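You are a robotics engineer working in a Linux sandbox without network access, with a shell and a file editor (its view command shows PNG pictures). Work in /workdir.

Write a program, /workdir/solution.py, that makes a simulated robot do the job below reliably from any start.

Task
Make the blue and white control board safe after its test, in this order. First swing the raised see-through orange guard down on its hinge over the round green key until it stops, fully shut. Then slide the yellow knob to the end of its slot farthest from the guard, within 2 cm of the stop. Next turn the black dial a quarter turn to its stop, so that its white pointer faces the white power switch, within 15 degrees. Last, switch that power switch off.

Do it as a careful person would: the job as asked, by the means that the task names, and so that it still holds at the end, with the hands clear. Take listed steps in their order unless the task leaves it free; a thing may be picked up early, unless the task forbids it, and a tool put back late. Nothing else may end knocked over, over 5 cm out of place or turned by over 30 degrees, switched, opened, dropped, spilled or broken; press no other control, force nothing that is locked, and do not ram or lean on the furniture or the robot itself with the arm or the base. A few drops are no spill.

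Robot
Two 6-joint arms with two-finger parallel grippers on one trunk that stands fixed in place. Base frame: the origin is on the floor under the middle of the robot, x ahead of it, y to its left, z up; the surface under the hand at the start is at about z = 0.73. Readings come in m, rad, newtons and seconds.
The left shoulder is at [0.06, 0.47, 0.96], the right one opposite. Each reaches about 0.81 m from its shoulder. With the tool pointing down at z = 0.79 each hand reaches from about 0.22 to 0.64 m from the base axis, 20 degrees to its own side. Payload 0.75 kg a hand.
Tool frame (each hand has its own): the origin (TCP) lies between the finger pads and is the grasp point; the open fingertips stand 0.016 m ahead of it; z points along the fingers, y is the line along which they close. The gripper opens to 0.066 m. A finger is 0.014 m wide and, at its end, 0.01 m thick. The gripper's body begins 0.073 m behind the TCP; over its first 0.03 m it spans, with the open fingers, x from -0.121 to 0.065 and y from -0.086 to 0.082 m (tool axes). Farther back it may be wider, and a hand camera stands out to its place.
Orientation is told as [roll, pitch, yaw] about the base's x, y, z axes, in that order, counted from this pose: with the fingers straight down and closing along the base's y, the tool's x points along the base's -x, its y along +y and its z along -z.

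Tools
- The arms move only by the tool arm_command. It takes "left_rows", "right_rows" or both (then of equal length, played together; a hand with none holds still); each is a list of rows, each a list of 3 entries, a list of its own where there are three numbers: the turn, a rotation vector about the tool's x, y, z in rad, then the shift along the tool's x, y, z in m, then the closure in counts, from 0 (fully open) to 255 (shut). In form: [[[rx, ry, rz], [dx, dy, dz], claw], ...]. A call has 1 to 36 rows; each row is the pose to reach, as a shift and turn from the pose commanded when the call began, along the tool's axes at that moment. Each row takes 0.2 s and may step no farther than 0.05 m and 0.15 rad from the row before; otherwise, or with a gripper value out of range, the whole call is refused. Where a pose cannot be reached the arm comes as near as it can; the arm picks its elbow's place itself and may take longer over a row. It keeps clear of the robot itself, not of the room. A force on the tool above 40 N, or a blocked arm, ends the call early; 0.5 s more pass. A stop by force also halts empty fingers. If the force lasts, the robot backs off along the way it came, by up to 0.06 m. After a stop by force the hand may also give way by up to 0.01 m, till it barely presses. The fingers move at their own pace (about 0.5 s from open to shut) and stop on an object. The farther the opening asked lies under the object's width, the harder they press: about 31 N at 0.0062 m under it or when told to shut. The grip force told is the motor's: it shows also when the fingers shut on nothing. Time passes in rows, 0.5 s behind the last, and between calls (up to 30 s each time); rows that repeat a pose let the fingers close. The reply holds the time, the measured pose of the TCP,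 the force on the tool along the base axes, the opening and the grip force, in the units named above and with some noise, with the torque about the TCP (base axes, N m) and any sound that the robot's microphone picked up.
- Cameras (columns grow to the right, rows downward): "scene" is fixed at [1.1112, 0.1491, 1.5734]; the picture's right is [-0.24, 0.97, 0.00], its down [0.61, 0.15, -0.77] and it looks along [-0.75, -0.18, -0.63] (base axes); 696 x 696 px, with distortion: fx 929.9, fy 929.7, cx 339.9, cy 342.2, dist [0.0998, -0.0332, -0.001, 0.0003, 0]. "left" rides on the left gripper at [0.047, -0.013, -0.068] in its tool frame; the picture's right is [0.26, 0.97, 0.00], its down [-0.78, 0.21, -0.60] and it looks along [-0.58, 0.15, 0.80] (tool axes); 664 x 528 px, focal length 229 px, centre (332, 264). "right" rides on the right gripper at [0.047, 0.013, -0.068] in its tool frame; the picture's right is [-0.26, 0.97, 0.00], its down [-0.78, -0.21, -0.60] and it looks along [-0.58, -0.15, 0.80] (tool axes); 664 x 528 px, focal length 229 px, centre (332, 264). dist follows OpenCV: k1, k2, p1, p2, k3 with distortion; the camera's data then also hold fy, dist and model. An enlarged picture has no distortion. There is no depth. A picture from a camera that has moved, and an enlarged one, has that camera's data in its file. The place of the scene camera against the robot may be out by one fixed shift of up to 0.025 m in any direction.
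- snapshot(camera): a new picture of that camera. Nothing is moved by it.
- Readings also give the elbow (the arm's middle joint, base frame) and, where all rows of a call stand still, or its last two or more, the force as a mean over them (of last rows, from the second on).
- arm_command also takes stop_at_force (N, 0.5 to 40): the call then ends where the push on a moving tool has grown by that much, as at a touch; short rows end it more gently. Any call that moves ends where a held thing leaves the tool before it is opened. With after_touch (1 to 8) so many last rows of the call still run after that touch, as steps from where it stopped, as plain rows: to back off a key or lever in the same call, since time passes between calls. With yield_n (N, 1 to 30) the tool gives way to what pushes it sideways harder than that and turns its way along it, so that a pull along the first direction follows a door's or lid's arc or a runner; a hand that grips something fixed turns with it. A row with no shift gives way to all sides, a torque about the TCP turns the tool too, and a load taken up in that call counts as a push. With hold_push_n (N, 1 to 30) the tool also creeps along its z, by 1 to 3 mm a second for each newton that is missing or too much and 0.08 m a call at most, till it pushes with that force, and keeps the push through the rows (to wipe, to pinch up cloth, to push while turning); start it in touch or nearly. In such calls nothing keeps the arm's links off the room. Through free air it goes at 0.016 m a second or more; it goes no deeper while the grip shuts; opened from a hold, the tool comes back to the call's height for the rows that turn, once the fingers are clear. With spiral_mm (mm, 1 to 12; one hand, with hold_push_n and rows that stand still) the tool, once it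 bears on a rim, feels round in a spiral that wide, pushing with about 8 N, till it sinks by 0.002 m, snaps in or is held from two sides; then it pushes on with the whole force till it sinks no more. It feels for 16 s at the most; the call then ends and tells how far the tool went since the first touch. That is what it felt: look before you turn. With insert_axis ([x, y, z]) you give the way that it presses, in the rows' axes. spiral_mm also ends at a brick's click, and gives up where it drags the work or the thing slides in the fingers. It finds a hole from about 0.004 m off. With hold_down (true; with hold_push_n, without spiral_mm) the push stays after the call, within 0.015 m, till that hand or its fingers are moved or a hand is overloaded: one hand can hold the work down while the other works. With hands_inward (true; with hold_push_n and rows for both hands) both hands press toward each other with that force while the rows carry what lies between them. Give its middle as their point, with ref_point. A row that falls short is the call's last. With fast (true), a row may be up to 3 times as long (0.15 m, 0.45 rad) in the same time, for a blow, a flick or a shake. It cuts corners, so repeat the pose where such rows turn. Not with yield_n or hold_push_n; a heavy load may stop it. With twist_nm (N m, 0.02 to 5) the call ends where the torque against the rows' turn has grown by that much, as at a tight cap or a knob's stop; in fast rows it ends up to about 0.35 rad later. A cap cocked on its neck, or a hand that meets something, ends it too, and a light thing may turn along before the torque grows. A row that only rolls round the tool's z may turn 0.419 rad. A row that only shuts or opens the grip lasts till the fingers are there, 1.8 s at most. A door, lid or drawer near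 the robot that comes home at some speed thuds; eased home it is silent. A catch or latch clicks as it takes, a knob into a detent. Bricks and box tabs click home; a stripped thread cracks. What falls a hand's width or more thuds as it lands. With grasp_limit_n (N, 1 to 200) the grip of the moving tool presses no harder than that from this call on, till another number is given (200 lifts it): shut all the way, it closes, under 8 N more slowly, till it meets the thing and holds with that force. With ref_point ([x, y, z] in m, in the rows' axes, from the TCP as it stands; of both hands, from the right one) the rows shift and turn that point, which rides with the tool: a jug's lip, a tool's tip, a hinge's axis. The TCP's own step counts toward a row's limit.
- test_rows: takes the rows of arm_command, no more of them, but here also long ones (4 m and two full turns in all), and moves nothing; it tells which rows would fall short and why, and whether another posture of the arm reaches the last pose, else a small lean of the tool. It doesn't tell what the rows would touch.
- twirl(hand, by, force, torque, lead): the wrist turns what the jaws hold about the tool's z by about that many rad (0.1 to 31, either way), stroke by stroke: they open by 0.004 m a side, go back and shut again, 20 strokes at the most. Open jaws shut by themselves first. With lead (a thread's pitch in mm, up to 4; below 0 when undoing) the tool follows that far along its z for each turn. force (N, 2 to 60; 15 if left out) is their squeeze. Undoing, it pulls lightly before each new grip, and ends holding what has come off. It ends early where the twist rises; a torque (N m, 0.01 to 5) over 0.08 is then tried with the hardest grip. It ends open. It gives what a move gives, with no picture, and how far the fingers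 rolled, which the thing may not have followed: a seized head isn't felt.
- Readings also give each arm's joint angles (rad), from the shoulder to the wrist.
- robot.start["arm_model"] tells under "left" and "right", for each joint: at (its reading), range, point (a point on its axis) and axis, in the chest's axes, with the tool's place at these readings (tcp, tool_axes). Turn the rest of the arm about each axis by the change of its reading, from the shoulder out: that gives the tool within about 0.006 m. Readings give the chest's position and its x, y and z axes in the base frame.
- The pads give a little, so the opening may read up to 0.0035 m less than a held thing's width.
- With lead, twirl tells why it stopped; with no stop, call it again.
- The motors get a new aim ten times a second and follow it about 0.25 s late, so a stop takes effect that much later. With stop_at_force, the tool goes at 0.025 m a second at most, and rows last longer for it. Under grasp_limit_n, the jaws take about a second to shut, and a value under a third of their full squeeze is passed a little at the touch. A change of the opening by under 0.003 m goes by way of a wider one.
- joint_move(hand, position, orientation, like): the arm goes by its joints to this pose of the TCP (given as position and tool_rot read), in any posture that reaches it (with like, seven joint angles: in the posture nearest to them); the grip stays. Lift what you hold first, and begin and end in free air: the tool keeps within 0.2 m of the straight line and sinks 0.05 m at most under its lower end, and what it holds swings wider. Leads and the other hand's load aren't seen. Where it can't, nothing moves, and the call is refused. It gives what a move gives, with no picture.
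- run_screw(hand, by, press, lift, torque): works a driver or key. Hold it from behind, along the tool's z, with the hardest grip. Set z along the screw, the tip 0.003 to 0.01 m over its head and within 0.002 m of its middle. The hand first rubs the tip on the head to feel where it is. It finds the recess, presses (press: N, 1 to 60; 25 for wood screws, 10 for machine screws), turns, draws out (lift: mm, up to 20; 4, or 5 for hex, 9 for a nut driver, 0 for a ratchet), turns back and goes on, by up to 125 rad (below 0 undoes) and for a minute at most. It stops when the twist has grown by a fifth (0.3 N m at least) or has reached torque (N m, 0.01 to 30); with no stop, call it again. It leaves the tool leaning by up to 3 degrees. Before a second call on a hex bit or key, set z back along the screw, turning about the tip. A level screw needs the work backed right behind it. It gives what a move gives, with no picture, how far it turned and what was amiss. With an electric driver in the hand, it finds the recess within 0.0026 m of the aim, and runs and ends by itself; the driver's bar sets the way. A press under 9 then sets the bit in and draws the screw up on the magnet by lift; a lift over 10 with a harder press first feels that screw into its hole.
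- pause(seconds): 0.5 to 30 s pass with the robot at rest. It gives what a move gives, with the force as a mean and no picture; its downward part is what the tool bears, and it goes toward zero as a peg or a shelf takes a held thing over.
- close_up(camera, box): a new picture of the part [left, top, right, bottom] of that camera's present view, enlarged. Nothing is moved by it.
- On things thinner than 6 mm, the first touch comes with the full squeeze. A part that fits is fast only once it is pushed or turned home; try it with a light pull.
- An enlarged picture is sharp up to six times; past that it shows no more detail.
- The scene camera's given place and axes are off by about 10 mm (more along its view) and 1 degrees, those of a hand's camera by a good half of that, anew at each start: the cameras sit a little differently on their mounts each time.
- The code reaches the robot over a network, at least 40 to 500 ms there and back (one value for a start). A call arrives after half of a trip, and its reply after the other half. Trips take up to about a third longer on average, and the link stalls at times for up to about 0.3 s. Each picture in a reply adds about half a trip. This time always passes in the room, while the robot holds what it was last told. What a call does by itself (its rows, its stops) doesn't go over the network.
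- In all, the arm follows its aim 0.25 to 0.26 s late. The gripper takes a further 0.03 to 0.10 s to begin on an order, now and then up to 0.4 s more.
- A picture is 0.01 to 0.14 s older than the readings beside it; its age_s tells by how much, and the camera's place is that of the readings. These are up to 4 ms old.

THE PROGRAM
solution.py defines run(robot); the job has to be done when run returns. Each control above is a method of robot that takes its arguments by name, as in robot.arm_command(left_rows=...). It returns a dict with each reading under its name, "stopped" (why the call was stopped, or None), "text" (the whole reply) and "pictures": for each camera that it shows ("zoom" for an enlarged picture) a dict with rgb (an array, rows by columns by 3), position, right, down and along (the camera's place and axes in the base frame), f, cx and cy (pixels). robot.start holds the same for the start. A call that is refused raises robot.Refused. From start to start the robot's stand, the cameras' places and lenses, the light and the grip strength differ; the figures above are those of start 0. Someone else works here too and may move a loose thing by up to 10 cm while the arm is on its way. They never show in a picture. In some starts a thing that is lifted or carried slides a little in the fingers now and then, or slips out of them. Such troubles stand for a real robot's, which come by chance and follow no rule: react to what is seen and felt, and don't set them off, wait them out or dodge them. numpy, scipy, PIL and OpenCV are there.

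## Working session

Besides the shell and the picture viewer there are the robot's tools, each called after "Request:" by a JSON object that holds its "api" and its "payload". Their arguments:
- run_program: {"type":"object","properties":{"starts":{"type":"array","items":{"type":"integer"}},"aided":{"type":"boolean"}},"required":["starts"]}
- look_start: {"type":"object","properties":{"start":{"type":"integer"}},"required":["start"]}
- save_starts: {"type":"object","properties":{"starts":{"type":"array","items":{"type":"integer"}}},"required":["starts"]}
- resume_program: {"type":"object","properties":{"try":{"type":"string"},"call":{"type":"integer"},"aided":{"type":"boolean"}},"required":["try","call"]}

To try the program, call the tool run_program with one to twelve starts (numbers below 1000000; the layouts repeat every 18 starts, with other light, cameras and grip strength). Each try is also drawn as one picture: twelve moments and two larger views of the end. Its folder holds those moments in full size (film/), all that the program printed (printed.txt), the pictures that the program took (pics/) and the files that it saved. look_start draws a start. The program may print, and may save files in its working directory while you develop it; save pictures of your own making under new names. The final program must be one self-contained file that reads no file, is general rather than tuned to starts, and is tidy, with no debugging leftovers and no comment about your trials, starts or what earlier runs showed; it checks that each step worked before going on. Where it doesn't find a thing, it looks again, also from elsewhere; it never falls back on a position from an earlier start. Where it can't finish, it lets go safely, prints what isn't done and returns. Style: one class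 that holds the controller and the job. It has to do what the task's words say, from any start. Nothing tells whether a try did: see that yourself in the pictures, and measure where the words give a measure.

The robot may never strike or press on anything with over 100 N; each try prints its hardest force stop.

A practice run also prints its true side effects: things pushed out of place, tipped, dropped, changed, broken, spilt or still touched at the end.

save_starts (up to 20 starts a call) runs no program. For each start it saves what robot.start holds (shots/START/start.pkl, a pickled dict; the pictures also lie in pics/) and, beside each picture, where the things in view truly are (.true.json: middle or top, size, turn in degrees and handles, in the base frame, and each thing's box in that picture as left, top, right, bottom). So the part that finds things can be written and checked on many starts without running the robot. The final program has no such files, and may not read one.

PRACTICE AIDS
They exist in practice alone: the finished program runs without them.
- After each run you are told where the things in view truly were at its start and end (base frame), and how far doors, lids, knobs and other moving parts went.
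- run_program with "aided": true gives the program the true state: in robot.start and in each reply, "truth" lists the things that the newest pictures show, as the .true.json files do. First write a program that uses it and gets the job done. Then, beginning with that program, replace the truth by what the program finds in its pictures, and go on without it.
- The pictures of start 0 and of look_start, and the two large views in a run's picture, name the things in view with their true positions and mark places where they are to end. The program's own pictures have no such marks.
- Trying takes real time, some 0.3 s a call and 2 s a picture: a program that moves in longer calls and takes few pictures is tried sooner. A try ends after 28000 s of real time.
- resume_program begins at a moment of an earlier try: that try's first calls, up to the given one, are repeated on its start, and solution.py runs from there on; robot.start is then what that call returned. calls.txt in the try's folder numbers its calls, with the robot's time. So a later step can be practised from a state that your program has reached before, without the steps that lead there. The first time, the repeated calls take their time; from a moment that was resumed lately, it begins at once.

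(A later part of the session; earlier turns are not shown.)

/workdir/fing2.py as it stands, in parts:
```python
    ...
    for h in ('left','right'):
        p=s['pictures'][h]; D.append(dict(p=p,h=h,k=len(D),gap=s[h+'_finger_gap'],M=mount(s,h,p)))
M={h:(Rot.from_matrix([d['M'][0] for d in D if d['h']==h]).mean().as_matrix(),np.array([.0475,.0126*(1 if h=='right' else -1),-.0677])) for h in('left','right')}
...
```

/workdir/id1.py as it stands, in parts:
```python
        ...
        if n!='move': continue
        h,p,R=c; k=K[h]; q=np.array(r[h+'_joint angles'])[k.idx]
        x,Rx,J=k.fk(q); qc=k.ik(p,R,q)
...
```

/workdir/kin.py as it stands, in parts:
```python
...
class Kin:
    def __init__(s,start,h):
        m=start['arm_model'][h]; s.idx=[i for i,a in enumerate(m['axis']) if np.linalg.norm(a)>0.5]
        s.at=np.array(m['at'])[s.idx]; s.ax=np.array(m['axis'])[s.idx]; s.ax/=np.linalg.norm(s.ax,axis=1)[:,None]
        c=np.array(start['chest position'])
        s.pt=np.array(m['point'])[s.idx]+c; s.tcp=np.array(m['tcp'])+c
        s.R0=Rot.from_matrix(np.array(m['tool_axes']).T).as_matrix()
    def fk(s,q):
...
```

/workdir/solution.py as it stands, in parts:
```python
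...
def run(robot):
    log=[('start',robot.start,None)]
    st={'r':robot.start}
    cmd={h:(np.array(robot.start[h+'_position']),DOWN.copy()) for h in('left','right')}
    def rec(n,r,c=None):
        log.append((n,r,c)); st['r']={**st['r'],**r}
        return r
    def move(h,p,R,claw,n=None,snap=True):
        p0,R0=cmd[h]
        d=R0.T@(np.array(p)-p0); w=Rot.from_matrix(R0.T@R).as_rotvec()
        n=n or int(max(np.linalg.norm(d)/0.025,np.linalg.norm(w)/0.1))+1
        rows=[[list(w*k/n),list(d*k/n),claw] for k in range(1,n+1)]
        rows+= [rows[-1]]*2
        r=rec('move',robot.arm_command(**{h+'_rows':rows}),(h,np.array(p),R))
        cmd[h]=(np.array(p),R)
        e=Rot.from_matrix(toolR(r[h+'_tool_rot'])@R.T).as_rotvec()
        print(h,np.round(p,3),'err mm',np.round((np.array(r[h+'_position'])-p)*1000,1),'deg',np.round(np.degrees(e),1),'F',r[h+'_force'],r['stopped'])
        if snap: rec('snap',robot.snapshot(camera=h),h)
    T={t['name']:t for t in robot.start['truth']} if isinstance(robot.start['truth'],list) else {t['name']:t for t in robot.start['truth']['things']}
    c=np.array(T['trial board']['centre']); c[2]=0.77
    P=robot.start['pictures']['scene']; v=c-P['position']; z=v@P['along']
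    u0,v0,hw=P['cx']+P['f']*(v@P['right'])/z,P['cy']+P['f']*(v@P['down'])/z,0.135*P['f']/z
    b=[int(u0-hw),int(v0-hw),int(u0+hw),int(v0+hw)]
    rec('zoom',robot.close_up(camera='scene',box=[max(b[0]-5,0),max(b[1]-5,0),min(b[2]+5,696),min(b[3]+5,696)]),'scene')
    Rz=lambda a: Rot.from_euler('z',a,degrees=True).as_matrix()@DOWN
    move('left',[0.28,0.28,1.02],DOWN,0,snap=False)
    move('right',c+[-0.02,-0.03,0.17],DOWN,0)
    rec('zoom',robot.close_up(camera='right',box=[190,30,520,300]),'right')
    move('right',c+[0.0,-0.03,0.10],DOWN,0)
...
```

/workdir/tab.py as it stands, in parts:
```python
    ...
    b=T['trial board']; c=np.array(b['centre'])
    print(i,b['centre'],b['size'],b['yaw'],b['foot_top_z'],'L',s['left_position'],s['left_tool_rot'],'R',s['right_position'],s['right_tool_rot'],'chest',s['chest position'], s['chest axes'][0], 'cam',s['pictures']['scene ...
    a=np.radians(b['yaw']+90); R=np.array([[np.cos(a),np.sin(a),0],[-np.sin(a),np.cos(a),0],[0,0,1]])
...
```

```bash
cd /workdir; cp solution.py explore2.py; cat > core.py <<'E'
"""Make the control board safe: shut the guard, slide the knob, turn the dial, switch off.

The board's pose is measured with the working hand's own camera before each touch, and
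that camera is calibrated against the fingertips it sees. Poses are 4 x 4 matrices.

Board frame (metres): the origin is the middle of the white panel, z points up, x from
the slider's long side to the dial's, and y from the guard's end to the power switch's.
"""
from types import SimpleNamespace

import cv2
import numpy as np
from scipy.spatial.transform import Rotation

# The board's build.
PANEL_HEIGHT = 0.77
PANEL_HALF = (0.071, 0.101)
RIM_WIDTH = 0.004
HINGE = np.array([-0.005, -0.060, 0.006])
GUARD_LID = 0.013
GUARD_BOXES = (((-0.046, -0.020, -0.005), (-0.003, 0.020, GUARD_LID)),
               ((-0.060, -0.011, 0.011), (-0.046, 0.011, GUARD_LID)))
GUARD_RAISED = np.radians(105)
SLOT_X, SLOT_HALF_WIDTH, SLOT_NEAR, SLOT_FAR = -0.0392, 0.003, 0.015, 0.085
KNOB_HALF, KNOB_TOP = (0.010, 0.006), 0.018
DIAL, DIAL_RADIUS, DIAL_TOP = np.array([0.030, 0.008, 0.0]), 0.016, 0.0187
DIAL_STOP = np.pi / 2
KEY, KEY_RADIUS = np.array([-0.031, -0.060, 0.0]), 0.011
ROCKER_OFF_SIDE = np.array([0.036, 0.0845, 0.0075])
POWER_LAMP = np.array([0.058, 0.046, 0.003])

# The hand's build (tool frame).
DOWN = np.diag([-1.0, 1.0, -1.0])
TIP = np.array([0.0048, 0.0, 0.0157])
TIP_HALF_WIDTH, TIP_THICKNESS = 0.0048, 0.0021
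FINGER_OUTER_EDGE = np.array([0.20, 0.43, -1.0])
FINGER_INNER_EDGE = np.array([-0.36, 0.10, -1.0])
FULL_GAP, OPEN, SHUT = 0.066, 0, 255

# The arm. Friction leaves each joint this far (rad) from its aim after it has moved
# in its positive (first row) or negative (second row) sense; refined as the arm moves.
JOINT_LAG = np.array([[-0.003, -0.007, -0.010, -0.002, 0.008, -0.004],
                      [0.003, 0.034, 0.008, 0.002, 0.018, 0.003]])
WRIST_LENGTH, WRIST_REACH = 0.2, 0.572
MAX_ROWS, ROW_TIME, ROW_SHIFT, ROW_TURN = 36, 0.2, 0.045, 0.14
TRAVEL, APPROACH, WORK = 0.12, 0.05, 0.025
SAFE_HEIGHT = 0.10


class BoardJob:
    """Controls the two arms and does the job."""

    class Setback(Exception):
        """An attempt cannot go on as planned."""

    def __init__(self, robot):
        self.robot = robot
        self.readings = dict(robot.start)
        self.arms = [self.make_arm(side) for side in ("right", "left")]
        self.board = None

    # ------------------------------------------------------------------ geometry

    @staticmethod
    def pose(rotation, position):
        matrix = np.eye(4)
        matrix[:3, :3], matrix[:3, 3] = rotation, position
        return matrix

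    @staticmethod
    def turn(vector):
        return Rotation.from_rotvec(vector).as_matrix()

    @staticmethod
    def turn_vector(rotation):
        return Rotation.from_matrix(rotation).as_rotvec()

    @staticmethod
    def apply(pose, points):
        return np.asarray(points) @ pose[:3, :3].T + pose[:3, 3]

    def difference(self, start, end):
        """Shift and turn from one pose to another, in the axes they are given in."""
        return np.r_[end[:3, 3] - start[:3, 3], self.turn_vector(end[:3, :3] @ start[:3, :3].T)]

    def displaced(self, pose, step):
        return self.pose(self.turn(step[3:]) @ pose[:3, :3], pose[:3, 3] + step[:3])

    def line(self, start, end, shift, angle):
        """Poses after start up to end, at most the given shift and angle apart."""
        step = self.difference(start, end)
        count = int(max(np.linalg.norm(step[:3]) / shift, np.linalg.norm(step[3:]) / angle)) + 1
        return [self.displaced(start, step * k / count) for k in range(1, count + 1)]

    # ------------------------------------------------------------------ arm model

    def make_arm(self, side):
        model = self.readings["arm_model"][side]
        chest = self.pose(np.array(self.readings["chest axes"]).T, self.readings["chest position"])
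        used = [k for k, axis in enumerate(model["axis"]) if np.linalg.norm(axis) > 0.5]
        axes = np.array(model["axis"])[used] @ chest[:3, :3].T
        tool_axes = Rotation.from_matrix(chest[:3, :3] @ np.array(model["tool_axes"]).T)
        arm = SimpleNamespace(
            side=side, used=used, home_angles=np.array(model["at"])[used],
            axes=axes / np.linalg.norm(axes, axis=1, keepdims=True),
            points=self.apply(chest, np.array(model["point"])[used]),
            home=self.pose(tool_axes.as_matrix(), self.apply(chest, model["tcp"])),
            lag=JOINT_LAG.copy(), claw=OPEN, twist=np.eye(3), calibrated=False, parked=False)
        arm.stated_mount = np.linalg.inv(self.read_pose(arm)) @ self.stated_pose(
            self.readings["pictures"][side])
        arm.mount = arm.stated_mount
        sag = np.zeros(len(used))
        sag[4] = JOINT_LAG[:, 4].mean()
        arm.aim = self.forward(arm, self.read_angles(arm) - sag)[0]
        return arm

    def read_pose(self, arm):
        rotation = Rotation.from_euler("xyz", self.readings[arm.side + "_tool_rot"]).as_matrix()
        return self.pose(rotation @ DOWN, self.readings[arm.side + "_position"])

    def read_angles(self, arm):
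        angles = np.array(self.readings[arm.side + "_joint angles"])[arm.used]
        return self.inverse(arm, self.read_pose(arm), angles)

    def forward(self, arm, angles):
        """The tool's pose and its Jacobian at these joint angles."""
        chain, axes, points = np.eye(4), [], []
        for axis, point, change in zip(arm.axes, arm.points, angles - arm.home_angles):
            axes.append(chain[:3, :3] @ axis)
            points.append(self.apply(chain, point))
            rotation = self.turn(axis * change)
            chain = chain @ self.pose(rotation, point - rotation @ point)
        tool = chain @ arm.home
        return tool, np.c_[np.cross(axes, tool[:3, 3] - np.array(points)), axes].T

    def inverse(self, arm, goal, angles):
        for _ in range(40):
            tool, jacobian = self.forward(arm, angles)
            error = self.difference(tool, goal)
            if np.abs(error).max() < 2e-5:
                return angles
            step = np.linalg.solve(jacobian.T @ jacobian + 1e-6 * np.eye(6), jacobian.T @ error)
            angles = angles + step / max(1.0, np.abs(step).max() / 0.3)
        raise self.Setback(f"a pose is out of the {arm.side} arm's reach")

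    # ------------------------------------------------------------------ motion

    def follow(self, arm, goals, speed, claw=None, free=True, **options):
        """Run through poses (as the arm reads them), aiming ahead of the joints' friction.

        After a move through free air, what is left of the error refines the friction model.
        """
        arm.claw = arm.claw if claw is None else claw
        path = [self.read_pose(arm)]
        for goal in goals:
            path += self.line(path[-1], goal, speed * ROW_TIME, min(0.11, 2.5 * speed))
        angles = first = self.read_angles(arm)
        lag = angles - self.inverse(arm, arm.aim, angles)
        run, aims = np.zeros(6), [arm.aim]
        for pose in path[1:]:
            step = self.inverse(arm, pose, angles) - angles
            angles = angles + step
            run = np.where(run * step < 0, step, run + step)
            full_lag = np.where(run > 0, arm.lag[0], arm.lag[1])
            lag = lag + (full_lag - lag) * np.clip(np.abs(run) / 0.002 - 0.5, 0, 1)
            aims += self.line(aims[-1], self.forward(arm, angles - lag)[0], ROW_SHIFT, ROW_TURN)
        self.send(arm, aims[1:] + aims[-1:], **options)
        if free:
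            reached = self.read_angles(arm)
            slid = (np.abs(run) > 0.003) & (np.abs(reached - first) > 0.002)
            along = np.array([run > 0, run < 0])
            arm.lag += slid * (reached - angles) * np.where(along, 0.7, 0.3)

    def send(self, arm, aims, **options):
        """Command these poses, one a row."""
        for begin in range(0, len(aims), MAX_ROWS):
            part = aims[begin:begin + MAX_ROWS]
            steps = [np.linalg.inv(arm.aim) @ aim for aim in part]
            rows = [[self.turn_vector(step[:3, :3]).tolist(), step[:3, 3].tolist(), int(arm.claw)]
                    for step in steps]
            reply = self.robot.arm_command(**{arm.side + "_rows": rows}, **options)
            self.readings.update(reply)
            arm.aim = part[-1]
            if reply["stopped"]:
                arm.aim = self.forward(arm, self.read_angles(arm) - arm.lag.mean(axis=0))[0]
                raise self.Setback(f"the {arm.side} arm stopped: {reply['stopped']}")

    def grip(self, arm, claw, **options):
        arm.claw = claw
        self.send(arm, [arm.aim] * 3, **options)

    def goal(self, arm, point, rotation):
        """The pose to read when the fingertips are at a point and turn on the board."""
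        rotation = self.board[:3, :3] @ rotation
        return self.pose(arm.twist @ rotation, self.apply(self.board, point) - rotation @ TIP)

    def tool_on_board(self, arm, read):
        """The tool's true pose in the board frame when it reads so."""
        return np.linalg.inv(self.board) @ self.pose(arm.twist.T @ read[:3, :3], read[:3, 3])

    def tip(self, arm):
        return self.apply(self.tool_on_board(arm, self.read_pose(arm)), TIP)

    def move(self, arm, points, rotation, speed, **options):
        arm.parked = False
        self.follow(arm, [self.goal(arm, point, rotation) for point in points], speed, **options)

    def rise(self, arm):
        """Lift the hand straight up until it is clear of everything on the board."""
        pose = self.read_pose(arm)
        panel = PANEL_HEIGHT if self.board is None else self.board[2, 3]
        missing = panel + SAFE_HEIGHT - self.apply(pose, TIP)[2]
        if missing > 0.01:
            self.follow(arm, [self.displaced(pose, np.r_[0, 0, missing, 0, 0, 0])], 0.08, free=False)

    def park(self, arm):
        if not arm.parked:
            self.rise(arm)
            shoulder = arm.points[1]
            place = shoulder + [0.22, -0.17 * np.sign(shoulder[1]), 0.06]
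            self.follow(arm, [self.pose(DOWN, place)], 0.18, claw=OPEN, free=False)
            arm.parked = True

    def stretch(self, arm, point, rotation):
        """How far the wrist is from the shoulder with the fingertips at a board point."""
        wrist = np.asarray(point) - rotation @ (TIP + [0, 0, WRIST_LENGTH])
        return np.linalg.norm(self.apply(self.board, wrist) - arm.points[1])

    def leaning(self, arm, points):
        """The lean (rad) and rotation of the most upright hand that reaches all the points."""
        outward = self.board[:3, :3].T @ (self.apply(self.board, np.mean(points, 0)) - arm.points[1])
        axis = np.cross(outward, [0, 0, 1]) / np.linalg.norm(outward[:2])
        heading = np.arctan2(self.board[1, 0], self.board[0, 0])
        upright = self.turn([0, 0, np.pi * (abs(heading) > np.pi / 2)]) @ DOWN
        for lean in np.radians(np.arange(0, 61)):
            rotation = self.turn(axis * lean) @ upright
            if all(self.stretch(arm, point, rotation) <= WRIST_REACH for point in points):
                break
        return lean, rotation

    def choose_arm(self, points):
        """Take the arm that reaches the points best, and get the other out of its way."""
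        arm = min(self.arms, key=lambda arm: max(self.stretch(arm, point, DOWN) for point in points)
                  + 0.01 * arm.parked)
        for other in self.arms:
            if other is not arm:
                self.park(other)
        return arm

    # ------------------------------------------------------------------ pictures

    def stated_pose(self, picture):
        axes = np.array([picture["right"], picture["down"], picture["along"]]).T
        return self.pose(Rotation.from_matrix(axes).as_matrix(), picture["position"])

    @staticmethod
    def project(picture, camera, points):
        """Pixel indices (column, row) of points, given in the same frame as the camera."""
        local = (np.asarray(points) - camera[:3, 3]) @ camera[:3, :3]
        flat = np.clip(local[..., :2] / np.maximum(local[..., 2:], 1e-3), -20, 20)
        if picture.get("dist") is not None:
            k1, k2 = picture["dist"][:2]
            radius2 = np.minimum((flat ** 2).sum(-1, keepdims=True), 1.0)
            flat = flat * (1 + k1 * radius2 + k2 * radius2 ** 2)
        focal = [picture["f"], picture.get("fy", picture["f"])]
        return flat * focal + [picture["cx"] - 0.5, picture["cy"] - 0.5]

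    @staticmethod
    def colours(picture, pixels):
        """Colours at a grid of pixels; not a number outside the picture."""
        if "smooth" not in picture:
            picture["smooth"] = cv2.GaussianBlur(picture["rgb"].astype(np.float32), (0, 0), 0.6) + 2
        return cv2.remap(picture["smooth"], pixels.astype(np.float32), None, cv2.INTER_LINEAR,
                         borderValue=(np.nan,) * 3)

    def edge_normals(self, picture, camera, points, tangents):
        """Pixels of edge points, and the direction to the left of the edge in the picture."""
        pixels = self.project(picture, camera, points)
        along = self.project(picture, camera, points + 1e-3 * tangents) - pixels
        along /= np.linalg.norm(along, axis=1, keepdims=True) + 1e-12
        return pixels, np.c_[along[:, 1], -along[:, 0]]

    def find_edges(self, picture, pixels, normals, span, blue):
        """The best step from bright to dark (or to blue) along each normal, within span pixels."""
        offsets = np.arange(-np.ceil(span) - 2, np.ceil(span) + 2.1, 0.5)
        strip = self.colours(picture, pixels[:, None] + offsets[:, None] * normals[:, None])
        bright, dark = strip[:, :-8], strip[:, 8:]
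        bluer = dark[..., 2] / dark[..., 0] > 1.2 * bright[..., 2] / bright[..., 0]
        fitting = np.where(blue[:, None], bluer & (dark[..., 2] > 0.28 * bright[..., 2])
                           & (dark[..., 0] < 0.8 * bright[..., 0]),
                           dark[..., 1] < 0.55 * bright[..., 1])
        fall = np.nan_to_num(strip[:, 3:-5, 0] - strip[:, 5:-3, 0])
        score = (fall * fitting / (1 + (offsets[4:-4] / span) ** 2))[:, 1:-1]
        rows, best = np.arange(len(pixels)), score.argmax(axis=1) + 1
        before, peak, after = fall[rows, best - 1], fall[rows, best], fall[rows, best + 1]
        nudge = 0.25 * (after - before) / np.maximum(2 * peak - before - after, 1e-3)
        offset = offsets[best + 4] + np.clip(nudge, -0.5, 0.5)
        return pixels + offset[:, None] * normals, score.max(axis=1) > 4

    def fit_edges(self, picture, camera, outline, spans, spread):
        """Adjust a camera pose until an outline lies on the picture's edges.

        outline gives points, tangents (dark side to the left) and which edges are blue.
        spread holds how far (m, rad) the pose may be expected to move. Returns the pose,
        the points that fit and the pose's covariance.
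        """
        prior, first = np.repeat(spread, 3) ** -2.0, camera
        for span in spans:
            points, tangents, blue = outline(camera)
            pixels, normals = self.edge_normals(picture, camera, points, tangents)
            edges, found = self.find_edges(picture, pixels, normals, span, blue)

            def misses(pose):
                return ((self.project(picture, pose, points) - edges) * normals).sum(axis=1)

            for tolerance in (span / 2, span / 4, span / 6):
                miss = misses(camera)
                slopes = np.array([misses(self.displaced(camera, step)) - miss
                                   for step in 1e-6 * np.eye(6)]).T / 1e-6
                weights = found / (tolerance ** 2 + miss ** 2)
                normal = slopes.T @ (slopes * weights[:, None]) + np.diag(prior)
                pull = slopes.T @ (weights * miss) + prior * self.difference(first, camera)
                camera = self.displaced(camera, -np.linalg.solve(normal, pull))
        return camera, found & (np.abs(misses(camera)) < 0.4 * span), np.linalg.inv(normal)

    @staticmethod
    def segments(ends, count):
        """Evenly spread points, with their tangents, on straight segments."""
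        shares = np.linspace(0.06, 0.94, count)[:, None]
        ends = [(np.array(start), np.array(end)) for start, end in ends]
        points = [start + shares * (end - start) for start, end in ends]
        tangents = [np.tile((end - start) / np.linalg.norm(end - start), (count, 1))
                    for start, end in ends]
        return np.vstack(points), np.vstack(tangents)

    # ------------------------------------------------------------------ finding the board

    def board_outline(self, camera):
        """The panel's blue rim, the slot's sides and the dial's silhouette."""
        x, y = PANEL_HALF
        corners = [(x, y, 0), (x, -y, 0), (-x, -y, 0), (-x, y, 0)]
        rim = self.segments(zip(corners, corners[1:] + corners[:1]), 45)
        low, high = SLOT_X - SLOT_HALF_WIDTH, SLOT_X + SLOT_HALF_WIDTH
        slot = self.segments([((high, SLOT_NEAR, 0), (high, SLOT_FAR, 0)),
                              ((low, SLOT_FAR, 0), (low, SLOT_NEAR, 0))], 15)
        angles = np.linspace(0, 2 * np.pi, 36, endpoint=False)
        outward = np.c_[np.cos(angles), np.sin(angles), 0 * angles]
        dial = DIAL + DIAL_RADIUS * outward
        dial[:, 2] = np.where(((camera[:3, 3] - dial) * outward).sum(axis=1) > 0, 0.001, DIAL_TOP)
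        points = np.vstack([rim[0], slot[0], dial])
        tangents = np.vstack([rim[1], slot[1], np.cross([0, 0, 1], outward)])
        return points, tangents, np.arange(len(points)) < len(rim[0])

    def fit_board(self, picture, camera, doubt, spread):
        """Refine the camera's pose over the board; returns it and its support, or None."""
        scale = picture["f"] / np.linalg.norm(camera[:3, 3])
        spans = np.geomspace(np.clip(doubt * scale, 4, 60), 2.5, 6)
        camera, fits, covariance = self.fit_edges(picture, camera, self.board_outline, spans, spread)
        blue = self.board_outline(camera)[2]
        sides = np.sort(fits[blue].reshape(4, -1).sum(axis=1))
        lever = np.c_[np.eye(3), np.cross(np.eye(3), -camera[:3, 3]).T]
        error = np.sqrt(np.trace(lever @ covariance @ lever.T))
        if sides[-2] < 10 or sides.sum() < 50 or fits[~blue].sum() < 14 or error > 0.004:
            return None
        return camera, fits.sum()

    def board_guesses(self, picture, camera):
        """Level board poses whose top view looks most like the picture, best first."""
        cell, size = 0.003, 300
        steps = (np.arange(size) - size / 2) * cell
        grid = np.stack(np.meshgrid(steps, steps, [0.0], indexing="ij"), -1)[:, :, 0]
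        middle = np.array([0.42, 0.0, PANEL_HEIGHT])
        red = self.colours(picture, self.project(picture, camera, middle + grid))[..., 0]
        if np.isnan(red).all():
            return []
        white = np.nanpercentile(red, 90)
        top_view = cv2.GaussianBlur(np.minimum(np.nan_to_num(red / white, nan=0.8), 0.8), (0, 0), 1)
        half = np.round((np.array(PANEL_HALF) + RIM_WIDTH) / cell).astype(int)
        x, y = np.mgrid[-half[0]:half[0] + 1, -half[1]:half[1] + 1] * cell
        dark = ((np.abs(x) > PANEL_HALF[0]) | (np.abs(y) > PANEL_HALF[1])
                | (np.hypot(x - DIAL[0], y - DIAL[1]) < DIAL_RADIUS)
                | (np.hypot(x - KEY[0], y - KEY[1]) < KEY_RADIUS)
                | ((np.abs(x - SLOT_X) < SLOT_HALF_WIDTH) & (y > SLOT_NEAR) & (y < SLOT_FAR)))
        pattern = cv2.GaussianBlur((~dark).astype(np.float32), (0, 0), 1)
        grain = np.random.default_rng(0).normal(0, 0.05, top_view.shape).astype(np.float32)
        matches = []
        for degrees in range(0, 360, 5):
            warp = cv2.getRotationMatrix2D((size / 2, size / 2), -degrees, 1)
            turned = cv2.warpAffine(top_view, warp, (size, size), borderMode=cv2.BORDER_REPLICATE)
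            scores = cv2.matchTemplate(turned + grain, pattern, cv2.TM_CCOEFF_NORMED)
            _, score, _, (column, row) = cv2.minMaxLoc(scores)
            rotation = self.turn([0, 0, np.radians(degrees)])
            place = middle + rotation @ grid[row + half[0], column + half[1]]
            matches.append((score, self.pose(rotation, place)))
        return [pose for _, pose in sorted(matches, key=lambda match: -match[0])[:10]]

    def search_board(self, picture, camera, spread):
        """The camera's pose over the board, found without knowing where the board is."""
        fits = [self.fit_board(picture, np.linalg.inv(guess) @ camera, 0.012, spread)
                for guess in self.board_guesses(picture, camera)]
        return max(filter(None, fits), key=lambda fit: fit[1], default=None)

    def level(self, board):
        return self.pose(self.turn([0, 0, np.arctan2(board[1, 0], board[0, 0])]), board[:3, 3])

    def finger_outline(self, gap):
        ends = []
        for sign in (1, -1):
            flip = np.array([1, sign, 1])
            near, far = TIP + [TIP_HALF_WIDTH, gap / 2, 0], TIP + [-TIP_HALF_WIDTH, gap / 2, 0]
            outer = near + [0, TIP_THICKNESS, 0]
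            finger = [(outer + 0.022 * FINGER_OUTER_EDGE, outer), (near, far),
                      (far, far + 0.022 * FINGER_INNER_EDGE)]
            ends += [(start * flip, end * flip)[::sign] for start, end in finger]
        points, tangents = self.segments(ends, 12)
        return points, tangents, np.zeros(len(points), bool)

    def calibrate(self, arm, picture):
        """Find where the hand's camera truly sits from the outline of its open fingers."""
        outline = self.finger_outline(self.readings[arm.side + "_finger_gap"] - 0.0004)
        normals = self.edge_normals(picture, arm.stated_mount, *outline[:2])[1]
        steps = np.arange(-0.021, 0.0211, 0.0015)
        shifts = np.stack(np.meshgrid(steps, steps, steps), -1).reshape(-1, 3)
        pixels = self.project(picture, arm.stated_mount, outline[0] - shifts[:, None])
        outside, inside = (np.clip(self.colours(picture, pixels + side * normals)[..., 2], 40, 100)
                           for side in (-2.5, 2.5))
        shift = shifts[np.nan_to_num(outside - inside).sum(axis=1).argmax()]
        mount, fits, _ = self.fit_edges(picture, self.displaced(arm.stated_mount, np.r_[shift, 0, 0, 0]),
                                        lambda camera: outline, (6, 4, 3, 2.5), (0.005, 0.005))
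        if fits.reshape(2, -1).mean(axis=1).min() > 0.6:
            arm.mount, arm.calibrated = mount, True
E
cat > t_vis.py <<'E'
import pickle,json,time,numpy as np,sys
from types import SimpleNamespace as NS
from core import *
np.set_printoptions(linewidth=200,suppress=True,precision=1)
for i in map(int,sys.argv[1:]):
    s=pickle.load(open(f'shots/{i}/start.pkl','rb')); J=BoardJob(NS(start=s))
    c=[t for t in json.load(open(f'shots/{i}/pics/000_scene.true.json'))['things'] if t['name']=='trial board'][0]['centre']; c=np.r_[c[:2],.77]
    out=[]
    t=time.time(); p=s['pictures']['scene']; cam=J.stated_pose(p); f=J.search_board(p,cam,(0.05,0.05))
    def show(cam,f):
        if not f: return 'NONE'
        B=cam@np.linalg.inv(f[0]); return f"{f[1]} {(B[:3,3]-c)*1000} {np.degrees(J.turn_vector(B[:3,:3]))}"
    out.append('S '+show(cam,f)+' %.1fs'%(time.time()-t))
    for a in J.arms:
        p=s['pictures'][a.side]; J.calibrate(a,p); cam=J.read_pose(a)@a.mount
        out.append(f"{a.side[0]} {a.calibrated} {J.difference(a.stated_mount,a.mount)[:3]*1000} "+show(cam,J.search_board(p,cam,(0.05,0.1))))
    print(i,' | '.join(out))
E
python3 t_vis.py $(seq 0 17)
```

```text
0 S 244 [-24.2  24.5  16. ] [-0.3  0.4 -0.9] 1.0s | r True [-4.3  1.7  6. ] NONE | l True [-11.9  -4.1   9. ] NONE
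1 S 229 [ 27.3 -15.4   3.5] [0.2 0.  0.7] 1.1s | r True [-4.3  1.4  4.5] 212 [-11.5  -3.8  -5.8] [-0.3  2.6  0.7] | l True [-2.8  6.   8.5] NONE
2 S 237 [-34.   11.5 -10. ] [-0.4  0.5 -1.4] 1.2s | r True [-2.5 -2.1  1.6] NONE | l True [ 3.8 -0.6 -0.6] 222 [-8.3 -9.7  5.7] [-2.8  2.1  0.6]
3 S 241 [  9.1 -11.  -26.4] [-0.3  1.7 -0.5] 0.9s | r True [-3.8 -3.7  3.9] 158 [ -0.3 -17.5  -8.8] [-1.2  1.2 -1.4] | l True [ 2.1  7.1 -5.4] NONE
4 S 238 [-33.1  -2.2  -6.7] [-0.  -0.   0.2] 0.9s | r True [ 2.  -2.1 -0.8] 179 [10.8  1.9 -3.8] [ 0.7 -1.6 -1. ] | l True [-2.4  0.2 -0.4] 179 [-5.5 -0.4 -5.5] [-0.8  1.5  0.8]
5 S 240 [10.4 -4.7 -9.6] [-0.4  0.2  1. ] 1.1s | r True [-0.1  2.7  0.2] NONE | l True [2.9 4.1 2.2] 213 [-11.1 -22.7   6. ] [-4.3  1.5  0.1]
6 S 207 [-3.6  4.6 -4.6] [-0.2 -0.8 -0. ] 0.8s | r True [ 6.3 -1.3 -0.4] 197 [ 5.9 -6.2 -5.6] [-1.7 -1.4  1.8] | l True [ 5.5 -3.4  1.6] NONE
7 S 236 [  2.6  31.2 -10.3] [ 1.1 -0.8 -0.2] 0.9s | r True [ 3.1 -0.6 -0.2] 187 [-7.5  8.9  1.7] [ 3.2  3.1 -4.8] | l True [5.9 2.4 5.7] 199 [ 18.4  32.6 -13.8] [ 4.6 -1.4 -1.5]
8 S 239 [ -3.9  33.3 -19.8] [ 0.7  0.2 -1.3] 0.8s | r True [-6.8 -1.2  7.3] NONE | l True [  9.5   3.  -11.4] NONE
9 S 240 [-18.8   6.5  -0.6] [-0.7 -0.1  0.5] 0.9s | r True [ 1.8  0.5 -5.6] 234 [-7.5 -1.1 -3.5] [0.2 1.2 2.1] | l True [ 2.8 -3.5 -7.4] 223 [-15.4 -14.9   4.3] [-3.4  2.2 -0.7]
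10 S 240 [ -7.2   0.7 -22.8] [-0.   1.7  0.8] 1.0s | r True [-1.9 -1.3  7.5] 194 [ 6.3 10.3  2.9] [ 1.9 -0.5 -1.3] | l True [-5.7  0.7 -3.4] NONE
11 S 232 [-16.   17.4  11.1] [0.6 0.9 0.5] 1.1s | r True [-1.6 -6.  -5.3] 217 [-0.7 14.2  1.6] [ 2.2  0.  -0.4] | l True [ 0.4 -3.6 -2.6] 196 [  3.1  21.2 -15.2] [ 2.9 -0.3 -1.2]
12 S 195 [15.6 15.2  2. ] [ 1.1 -0.3 -0.1] 1.0s | r True [ 2.7 -2.6  1. ] NONE | l True [-2.  -3.2 -5.8] NONE
13 S 231 [24.5 11.4 10. ] [ 0.2 -0.8 -0. ] 1.1s | r True [-6.3 -2.3 -0.1] NONE | l True [ 8.1 -2.3 -2.8] NONE
14 S 232 [ 0.1  2.8 15.9] [-0.1  0.1  0.2] 1.1s | r True [ 3.4 -2.4 10.3] 237 [  0.9  -6.8 -10.3] [-2.2 -1.5  3. ] | l True [ 2.9  2.7 -4.3] NONE
15 S 240 [11.6  7.6  5.1] [-0.1 -0.4  0.3] 0.9s | r True [-0.9  2.5 -9. ] 202 [11.3 -9.7 -9.8] [-1.4 -0.6 -2.2] | l True [-6.4  4.8  7.4] NONE
16 S 241 [-2.8  6.3 11.2] [-0.4  0.3  0.4] 1.1s | r True [-11.5  -0.9   4.9] NONE | l True [ 8.6 -2.6 -4.7] 234 [ -1.8 -10.3   1.3] [-1.5 -1.1 -1.3]
17 S 232 [ 17.2 -19.7   3.3] [-0.3  0.1  0.6] 0.9s | r True [-4.2 -6.8  5.6] 89 [ -9.5 -24.4   3.5] [ 2.6 -0.9 89.4] | l True [  3.9   0.8 -15.1] NONE
```

```bash
cd /workdir; cat > t_trk.py <<'E'
import pickle,numpy as np,sys,time
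from types import SimpleNamespace as NS
from core import *
np.set_printoptions(linewidth=200,suppress=True,precision=1)
for d,c in (('005_start1',[.359,-.021,.77]),('005_start8',[.409,-.021,.77])):
    L=pickle.load(open(f'runs/{d}/log.pkl','rb')); s=L[0][1]; J=BoardJob(NS(start=s)); B=J.pose(np.eye(3),c); A={a.side:a for a in J.arms}
    for a in J.arms: J.calibrate(a,s['pictures'][a.side])
    k=0
    for n,r,h in L[1:]:
        J.readings.update(r)
        if n!='snap': continue
        k+=1
        if 5<k<18 and k not in (8,11,13): continue
        a=A[h]; p=r['pictures'][h]; read=J.stated_pose(p)@np.linalg.inv(a.stated_mount)
        t=time.time(); f=J.fit_board(p,np.linalg.inv(B)@read@a.mount,0.02,(0.02,0.08)); t=time.time()-t
        if not f: print(h,'NONE'); continue
        T=B@f[0]@np.linalg.inv(a.mount); e=J.difference(read,T)
        print(k,h,f[1],(read[:3,3]-c)*1000,'read-pic',J.difference(read,J.read_pose(a))[:3]*1000,'e',e[:3]*1000,np.degrees(e[3:]),J.readings[h+'_finger_gap'],'%.2f'%t)
E
python3 t_trk.py
```

```text
1 right 227 [-23.1 -33.5 171.9] read-pic [0.1 0.3 0. ] e [-1.2  4.8  1.4] [-0.  -2.3 -0.2] 0.066 0.06
2 right 194 [ -0.8 -29.7 106.2] read-pic [-0.2  0.1  0.2] e [-1.2  4.8  1.1] [-0.1 -2.2 -0.1] 0.066 0.06
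3 right 192 [ -0.8 -30.2  95.6] read-pic [-0.3  0.2  0.4] e [-1.2  4.9  1.2] [-0.1 -2.3 -0. ] 0.066 0.06
4 right 183 [ -0.9 -30.1  85.6] read-pic [0.  0.1 0.4] e [-1.   4.6  0.9] [-0.1 -2.2 -0. ] 0.066 0.06
5 right 181 [ -2.6 -32.9  85.7] read-pic [-0.1  0.1  0.2] e [-1.2  4.4  0.8] [ 0.  -2.3 -0.1] 0.066 0.04
8 right 186 [ -4.3 -35.   99.8] read-pic [ 0.1 -0.2  0. ] e [-0.6  4.3  0.7] [-0.  -2.3 -0.1] 0.066 0.04
11 right 196 [ -0.5 -13.9 100.6] read-pic [ 0.1 -0.2  0.2] e [-1.1  4.7  1. ] [-0.  -2.3 -0.1] 0.066 0.05
13 right 179 [ -3.4 -32.6  84.9] read-pic [-0.2  0.2  0.2] e [-1.1  4.4  0.7] [-0.  -2.2 -0. ] 0.066 0.06
18 right 154 [ -1.6 -23.4 101.2] read-pic [ 0.9 -0.1  0.1] e [0.3 3.7 1.3] [-0.1 -2.  -0.1] 0.066 0.06
19 right 195 [  0.3 -22.7 101.7] read-pic [-0.8 -0.4  0.1] e [-1.9  5.2  1.2] [-0.1 -1.9 -0. ] 0.066 0.06
20 right 199 [  0.1 -21.8 101.4] read-pic [-1.  -1.   0.2] e [-2.7  4.9  1.2] [-0.2 -1.9 -0. ] 0.066 0.04
21 right 175 [ -1.3 -22.3 101. ] read-pic [ 0.2 -0.   0.2] e [-1.2  4.4  1. ] [ 0.  -2.3 -0.2] 0.0329 0.06
22 right 169 [ -1.3 -22.3 100.8] read-pic [ 0.1 -0.   0.2] e [-1.  5.  1.] [-0.2 -2.2 -0.1] 0.0141 0.06
23 right 182 [ -0.7 -23.  100.8] read-pic [0.1 0.4 0.2] e [-0.9  5.1  1. ] [-0.  -2.2 -0.1] 0.0 0.05
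24 left 223 [-20.7  62.2 171.5] read-pic [-0.1  0.2  0. ] e [-0.9 -2.3  4.9] [-1.8  1.1  2.2] 0.0658 0.04
25 left 169 [ -1.8  79.2 106.2] read-pic [ 0.1 -0.1 -0.2] e [-0.5 -1.3  4.2] [-1.9  1.   2.6] 0.0658 0.06
26 left 102 [-0.7 79.7 57.1] read-pic [-0.4 -0.3 -0.3] e [-0.3 -0.8  3.8] [-2.1  1.3  3. ] 0.0658 0.07
27 left 107 [-1.1 80.2 54. ] read-pic [-0.1  0.1  0. ] e [-0.3 -0.6  3.8] [-2.2  1.2  2.9] 0.0002 0.06
28 left 186 [ -2.5  82.5 132. ] read-pic [-0.1  0.2 -0.3] e [-0.9 -1.4  4.3] [-1.9  1.   2.4] 0.0661 0.06
1 right 224 [-21.3 -32.6 172.2] read-pic [ 0.2  0.1 -0.1] e [ 1.1  0.3 -0.8] [-2.5 -2.2  0.8] 0.0659 0.05
2 right 179 [ -1.5 -28.5 106.2] read-pic [-0.   0.4 -0.1] e [ 1.6  0.1 -1.4] [-2.5 -2.   1.1] 0.0659 0.04
3 right 175 [ -1.5 -28.9  96.4] read-pic [0.1 0.2 0.1] e [ 1.7 -0.2 -1.5] [-2.5 -2.   1.1] 0.0659 0.04
4 right 166 [ -1.1 -29.1  86. ] read-pic [0.  0.1 0. ] e [ 1.6 -0.4 -1.5] [-2.5 -2.   1.2] 0.0659 0.04
5 right 165 [ -2.7 -31.4  85.8] read-pic [ 0.1  0.3 -0. ] e [ 1.7 -0.3 -1.5] [-2.5 -2.   1.2] 0.0659 0.04
8 right 176 [ -4.2 -34.  100.5] read-pic [-0.3  0.1  0.2] e [ 1.4 -0.2 -1.1] [-2.5 -2.   1.1] 0.0659 0.04
11 right 188 [ -1.6 -12.4 102. ] read-pic [0.2 0.1 0. ] e [ 1.6 -0.1 -1.5] [-2.5 -2.2  0.9] 0.0659 0.04
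13 right 165 [ -4.3 -32.2  82.6] read-pic [0.  0.3 0. ] e [ 1.7 -0.5 -1.6] [-2.4 -2.   1.2] 0.0659 0.04
18 right 137 [ -0.  -22.7 102.2] read-pic [-0.2  0.7  0.2] e [ 1.5 -0.5 -1.1] [-2.2 -2.2  1.2] 0.0659 0.04
19 right 184 [ -1.1 -20.7 102.1] read-pic [ 0.2 -0.1 -0.1] e [ 2.4  0.  -1.2] [-2.6 -1.6  1.1] 0.0659 0.06
20 right 207 [ -1.4 -20.4 102.5] read-pic [ 0.7  0.1 -0.2] e [ 2.1  0.7 -1.4] [-3.  -1.8  1.1] 0.0659 0.04
21 right 159 [ -0.8 -20.8 100.6] read-pic [ 0.1  0.2 -0.1] e [ 1.7 -0.4 -1.5] [-2.4 -2.1  1. ] 0.0332 0.06
22 right 153 [ -0.6 -20.8 100.6] read-pic [-0.1  0.2 -0. ] e [ 1.7 -0.1 -1.4] [-2.5 -2.   1. ] 0.0141 0.06
23 right 164 [ -0.6 -20.9 100.7] read-pic [-0.1  0.3 -0.1] e [ 1.7 -0.2 -1.5] [-2.4 -2.   1. ] 0.0 0.06
24 left 222 [-19.6  62.2 171.9] read-pic [ 0.  -0.4 -0.3] e [2.6 3.3 2.9] [ 1.8  0.  -1.3] 0.066 0.06
25 left 186 [ -1.6  80.1 104.2] read-pic [ 0.3 -0.6 -0.3] e [2.8 3.4 2.5] [ 1.7  0.2 -1.5] 0.066 0.06
26 left 117 [-1.9 80.9 54.7] read-pic [-0.1 -0.2  0. ] e [2.9 3.8 2.7] [ 1.7  0.9 -1.6] 0.066 0.05
27 left 124 [-3.1 82.4 50.4] read-pic [ 0.1 -0.2  0. ] e [2.7 3.7 2.6] [ 1.6  0.7 -1.5] 0.0002 0.04
28 left 204 [ -4.   83.3 131.1] read-pic [ 0.3 -0.3 -0.3] e [2.9 3.2 3. ] [ 1.8  0.2 -1.4] 0.066 0.04
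```

```bash
cd /workdir; cat >> core.py <<'E'

    def find_board(self):
        """Find the board with the fixed camera, or else by looking around with the hands."""
        for _ in range(2):
            picture = self.robot.snapshot(camera="scene")["pictures"]["scene"]
            if self.adopt_board(picture, self.stated_pose(picture)):
                return
            for arm in self.arms:
                self.park(arm)
        for ahead, aside in ((0.34, 0.10), (0.42, 0.16), (0.27, 0.06), (0.40, 0.30)):
            for arm in self.arms:
                arm.parked = False
                place = [ahead, aside * np.sign(arm.points[1, 1]), PANEL_HEIGHT + 0.22]
                self.follow(arm, [self.pose(DOWN, place)], TRAVEL, claw=OPEN, free=False)
                picture = self.robot.snapshot(camera=arm.side)["pictures"][arm.side]
                if self.adopt_board(picture, self.read_pose(arm) @ arm.mount):
                    return
                self.park(arm)
        raise self.Setback("the board is nowhere to be seen")

    def adopt_board(self, picture, camera):
        fit = self.search_board(picture, camera)
        if fit:
            self.board = self.level(camera @ np.linalg.inv(fit[0]))
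        return bool(fit)

    def look(self, arm):
        """Measure the hand against the board with its camera; tells how far off it was thought."""
        picture = self.robot.snapshot(camera=arm.side)["pictures"][arm.side]
        if not arm.calibrated and arm.claw == OPEN:
            self.calibrate(arm, picture)
        if not arm.calibrated:
            raise self.Setback(f"the {arm.side} camera does not show the fingers clearly")
        read = self.read_pose(arm)
        thought = self.tool_on_board(arm, read)
        camera = thought @ arm.mount
        fit = self.fit_board(picture, camera, 0.012, (0.02, 0.05))
        if not fit or fit[1] < GOOD_SUPPORT:
            fit = self.search_board(picture, self.board @ camera) or fit
        if not fit:
            self.lost = True
            raise self.Setback("the board is not where it was")
        tool = fit[0] @ np.linalg.inv(arm.mount)
        seen = self.level(read @ np.linalg.inv(tool))
        if np.linalg.norm(self.difference(self.board, seen)[3:]) > np.radians(8):
            self.board = seen
        self.board[:3, 3] = read[:3, 3] - self.board[:3, :3] @ tool[:3, 3]
        arm.twist = read[:3, :3] @ (self.board @ tool)[:3, :3].T
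        return np.linalg.norm(self.difference(thought, tool)[:3])

    # ------------------------------------------------------------------ reading the controls

    @staticmethod
    def box_corners(low, high):
        return np.array([[x, y, z] for x in (low[0], high[0]) for y in (low[1], high[1])
                         for z in (low[2], high[2])])

    def on_guard(self, angle, points):
        return HINGE + np.asarray(points) @ self.turn([0, angle, 0]).T

    def best_setting(self, picture, camera, mask, settings, shape):
        """The setting at which a part's boxes cover its colour best; None if it is not seen."""
        scores = []
        for setting in settings:
            cover = np.zeros(mask.shape, np.uint8)
            for corners in shape(setting):
                hull = cv2.convexHull(np.int32(16 * self.project(picture, camera, corners)))
                cv2.fillConvexPoly(cover, hull, 1, shift=4)
            inside = mask[cover > 0]
            scores.append(((inside - 0.5).sum(), inside.sum() / max(inside.size, 1), setting))
        _, share, setting = max(scores)
        return setting if share > 0.6 else None

    def read_controls(self, picture, camera):
        """The guard's angle, the knob's place, the pointer's direction and the power lamp."""
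        x, y = np.meshgrid(*(np.linspace(-half, half, 30) for half in PANEL_HALF))
        panel = self.colours(picture, self.project(picture, camera, np.stack([x, y, 0 * x], -1)))
        white = np.nanmedian(panel, axis=(0, 1))
        red, green, blue = np.moveaxis(picture["smooth"] / white, -1, 0)

        guard = self.best_setting(
            picture, camera, red > 1.2 * green, np.radians(np.arange(-3, 111)),
            lambda angle: [self.on_guard(angle, self.box_corners(*box)) for box in GUARD_BOXES])
        knob_box = self.box_corners((-KNOB_HALF[0], -KNOB_HALF[1], 0.001), (*KNOB_HALF, KNOB_TOP))
        knob = self.best_setting(
            picture, camera, (green > 1.6 * blue) & (red > 0.9 * green),
            np.arange(SLOT_NEAR - 0.003, SLOT_FAR + 0.0035, 0.001),
            lambda place: [knob_box + [SLOT_X, place, 0]])

        angles = np.radians(np.arange(-180, 180))
        rays = np.c_[np.cos(angles), np.sin(angles), 0 * angles]
        face = DIAL + [0, 0, DIAL_TOP] + np.linspace(0.006, 0.013, 8)[:, None, None] * rays
        shine = (self.colours(picture, self.project(picture, camera, face)) / white).mean(axis=(0, 2))
        pointer = np.maximum(shine - (shine.max() + np.median(shine)) / 2, 0)
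        dial = np.arctan2(pointer @ rays[:, 1], pointer @ rays[:, 0])
        if not shine.max() > np.median(shine) + 0.15:
            dial = None

        spot = POWER_LAMP + np.array([0.001, 0.003])[:, None, None] * rays[::30]
        lamp = np.median(self.colours(picture, self.project(picture, camera, spot)) / white, (0, 1))
        return SimpleNamespace(guard=guard, knob=knob, dial=dial, lamp=lamp, power=lamp[0] > 0.95)

    def survey(self, arm):
        """Look at the whole board from above and read its controls."""
        point = [0.008, 0.0, 0.15]
        for _ in range(3):
            self.rise(arm)
            self.move(arm, [point], self.leaning(arm, [point])[1], TRAVEL, claw=OPEN)
            if self.look(arm) < 0.02:
                break
        camera = self.tool_on_board(arm, self.read_pose(arm)) @ arm.mount
        wide = self.robot.start["pictures"][arm.side]
        half = np.array(PANEL_HALF) + RIM_WIDTH
        pixels = self.project(wide, camera, self.box_corners((*-half, 0), (*half, 0.01)))
        size = wide["rgb"].shape[1::-1]
        box = np.r_[np.clip(pixels.min(axis=0), 0, size), np.clip(pixels.max(axis=0), 0, size)]
        picture = self.robot.close_up(camera=arm.side, box=box.astype(int).tolist())["pictures"]["zoom"]
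        fit = self.fit_board(picture, camera, 0.003, (0.003, 0.01))
        if not fit:
            raise self.Setback("the board is not clear in the enlarged picture")
        return self.read_controls(picture, fit[0])

    # ------------------------------------------------------------------ the job

    def approach(self, arm, point, rotation, claw):
        """Bring the fingertips down to a point, checking against the board on the way."""
        above = np.r_[point[:2], SAFE_HEIGHT]
        self.rise(arm)
        for _ in range(3):
            self.move(arm, [above], rotation, TRAVEL, claw=OPEN)
            if self.look(arm) < 0.012 and np.linalg.norm(self.tip(arm) - above) < 0.008:
                break
        self.move(arm, [point], rotation, APPROACH, claw=claw)
        if self.look(arm) > 0.008:
            raise self.Setback("the board has moved")
        for _ in range(4):
            if np.linalg.norm(self.tip(arm) - point) < 0.0015:
                break
            self.move(arm, [point], rotation, WORK)
        if np.linalg.norm(self.tip(arm) - point) > 0.005:
            raise self.Setback("the hand does not come to rest where it should")

    def shut_guard(self, state, attempt):
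        """Push the lid round its hinge with the shut fingertips, and press it home."""
        def touch(angle, clearance=0.0):
            radius = np.interp(angle, (0.3, 1.4), (0.036, 0.050))
            return (self.on_guard(angle, [-radius, 0, GUARD_LID + clearance])
                    + [TIP_HALF_WIDTH * np.sin(angle), 0, 0])

        start = touch(state.guard, 0.018)
        arc = [touch(angle) for angle in np.linspace(state.guard, 0, 2 + int(abs(state.guard) / 0.08))]
        arm = self.choose_arm([start] + arc)
        rotation = self.leaning(arm, [np.r_[start[:2], SAFE_HEIGHT]] + arc)[1]
        self.approach(arm, start, rotation, SHUT)
        self.move(arm, arc + [touch(0, -0.003 - 0.002 * attempt)], rotation, WORK, free=False)
        return arm

    def slide_knob(self, state, attempt):
        """Push the knob along its slot with the side of the shut fingers."""
        height = 0.008
        behind = KNOB_HALF[1] + TIP_THICKNESS + FINGER_OUTER_EDGE[1] * (KNOB_TOP - height)
        start = np.array([SLOT_X, state.knob - behind - 0.008, height])
        end = np.array([SLOT_X, SLOT_FAR - behind + 0.003 * (1 + attempt), height])
        arm = self.choose_arm([start, end])
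        rotation = self.leaning(arm, [np.r_[start[:2], SAFE_HEIGHT], np.r_[end[:2], SAFE_HEIGHT]])[1]
        self.approach(arm, start + [0, 0, 0.022], rotation, SHUT)
        self.move(arm, [start], rotation, WORK)
        self.move(arm, [end], rotation, WORK, free=False)
        self.move(arm, [self.tip(arm) + [0, -0.008, 0.004]], rotation, WORK, free=False)
        return arm

    def turn_dial(self, state, attempt):
        """Pinch the dial and turn it about its own axis to the stop."""
        point = DIAL + [0, 0, 0.007]
        ready = point + [0, 0, 0.022]
        sweep = DIAL_STOP - state.dial + np.radians(2 + 2 * attempt)
        arm = self.choose_arm([point])
        outward = self.board[:3, :3].T @ (self.apply(self.board, point) - arm.points[1])
        headings = (np.arctan2(outward[1], outward[0])
                    + np.linspace(-sweep / 2, sweep / 2, 2 + int(abs(sweep) / 0.06)))
        for lean in np.radians(np.arange(0, 46)):
            turns = [self.turn([0, 0, heading]) @ self.turn([0, -lean, 0]) @ DOWN
                     for heading in headings]
            if self.stretch(arm, np.r_[point[:2], SAFE_HEIGHT], turns[0]) <= WRIST_REACH + 0.008:
                break
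        self.approach(arm, ready, turns[0], OPEN)
        self.move(arm, [point], turns[0], WORK)
        self.grip(arm, SHUT, grasp_limit_n=15 + 8 * attempt)
        if abs(self.readings[arm.side + "_finger_gap"] - 2 * DIAL_RADIUS) > 0.006:
            raise self.Setback("the fingers do not hold the dial")
        self.follow(arm, [self.goal(arm, point, turn) for turn in turns], APPROACH, free=False)
        self.grip(arm, OPEN)
        return arm

    def switch_off(self, state, attempt):
        """Press the rocker's raised side, marked O, with the shut fingertips."""
        arm = self.choose_arm([ROCKER_OFF_SIDE])
        rotation = self.leaning(arm, [np.r_[ROCKER_OFF_SIDE[:2], SAFE_HEIGHT]])[1]
        self.approach(arm, ROCKER_OFF_SIDE + [0, 0, 0.018], rotation, SHUT)
        self.move(arm, [ROCKER_OFF_SIDE - [0, 0, 0.006 + 0.004 * attempt]], rotation, WORK, free=False)
        return arm

    def run(self):
        self.find_board()
        arm = self.choose_arm([HINGE])
        state = self.survey(arm)
        for act, done in ((self.shut_guard, lambda s: s.guard < 0.04), (self.slide_knob, lambda s: s.knob > 0.078),
                          (self.turn_dial, lambda s: abs(s.dial - DIAL_STOP) < 0.1), (self.switch_off, lambda s: not s.power)):
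            for attempt in range(3):
                arm = act(state, attempt)
                state = self.survey(arm)
                if done(state):
                    break
        self.park(arm)


def run(robot):
    BoardJob(robot).run()
E
python3 - <<'E'
s=open('/workdir/core.py').read()
s=s.replace('''    def search_board(self, picture, camera, spread):''','''    def search_board(self, picture, camera):''')
s=s.replace('''@ camera, 0.012, spread)
                for guess in self.board_guesses(picture, camera)]
        return max(filter(None, fits), key=lambda fit: fit[1], default=None)''','''@ camera, 0.012, (0.05, 0.08))
                for guess in self.board_guesses(picture, camera)]
        return max((fit for fit in fits if fit and fit[1] >= GOOD_SUPPORT),
                   key=lambda fit: fit[1], default=None)''')
s=s.replace("SAFE_HEIGHT = 0.10\n","SAFE_HEIGHT = 0.10\nGOOD_SUPPORT = 130\n")
open('/workdir/core.py','w').write(s)
E
cat > dev.py <<'E'


# ---- development wrapper
import pickle
_run = run
def run(robot):
    np.set_printoptions(linewidth=200, suppress=True, precision=1)
    log = []; reads = []; T = {}
    def truth(r):
        t = r.get('truth')
        if t:
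            for x in (t if isinstance(t, list) else t['things']): T[x['name'].replace('trial board ', '').replace('test key ', '')] = x
    class Proxy:
        start = robot.start; Refused = robot.Refused
        def __getattr__(s, n):
            def f(**k):
                r = getattr(robot, n)(**k); log.append((n, k, r)); truth(r)
                extra = [l for l in r['text'].split('\n') if not l.startswith(('left', 'right', 'time_s', 'chest', 'taken'))]
                if extra and n == 'arm_command': print('   TEXT', len(log), extra)
                return r
            return f
    truth(robot.start)
    J = BoardJob(Proxy())
    def wrap(name, after):
        f = getattr(J, name)
        def g(*a, **k):
            r = f(*a, **k); after(r, *a, **k); return r
        setattr(J, name, g)
    def fol(r, arm, goals, speed, **k):
        if VERBOSE and J.board is not None: print(len(log), '%.0fs' % J.readings['time_s'], arm.side[0], 'tip', J.tip(arm) * 1000, 'err', J.difference(goals[-1], J.read_pose(arm))[:3] * 1000, 'F', np.array(J.readings[arm.side + '_force']), 'el %.2f' % J.read_angles(arm)[2], 'gap %.1f' % (1000 * J.readings[arm.side + '_finger_gap']))
    wrap('follow', fol)
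    wrap('look', lambda r, arm: VERBOSE and print(len(log), '  look off %.1f' % (r * 1000)))
    def rc(r, pic, cam):
        reads.append((pic, cam, {k: v.get('now') for k, v in T.items()}, dict(vars(r))))
        f = lambda v, s: None if v is None else round(float(v * s), 1)
        print(len(log), 'STATE', f(r.guard, 57.3), f(r.knob, 1000), f(r.dial, 57.3), r.power, {k: np.round(v, 2).tolist() for k, v in vars(r).items() if k not in ('guard', 'knob', 'dial', 'power') and v is not None}, 'true', [T[k].get('now') for k in ('guard', 'slider', 'dial', 'power switch') if k in T])
    wrap('read_controls', rc)
    try: J.run()
    finally:
        for p, *_ in reads: p.pop('smooth', None)
        for n, k, r in log:
            for p in r.get('pictures', {}).values(): p.pop('smooth', None)
        pickle.dump((robot.start, log, reads), open('log.pkl', 'wb'))
        print('lag', [(a.lag * 1000).round().astype(int).tolist() for a in J.arms] if VERBOSE else '')
E
cat > mk.sh <<'E'
#!/bin/bash
# mk.sh 1: verbose dev build, 0: quiet dev build, final: the clean program
if [ "$1" = final ]; then cp core.py solution.py; else cat core.py dev.py > solution.py; echo "VERBOSE = $1" >> solution.py; fi
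python3 -m py_compile solution.py
E
chmod +x mk.sh; ./mk.sh 1
```

```text
(no output)
```

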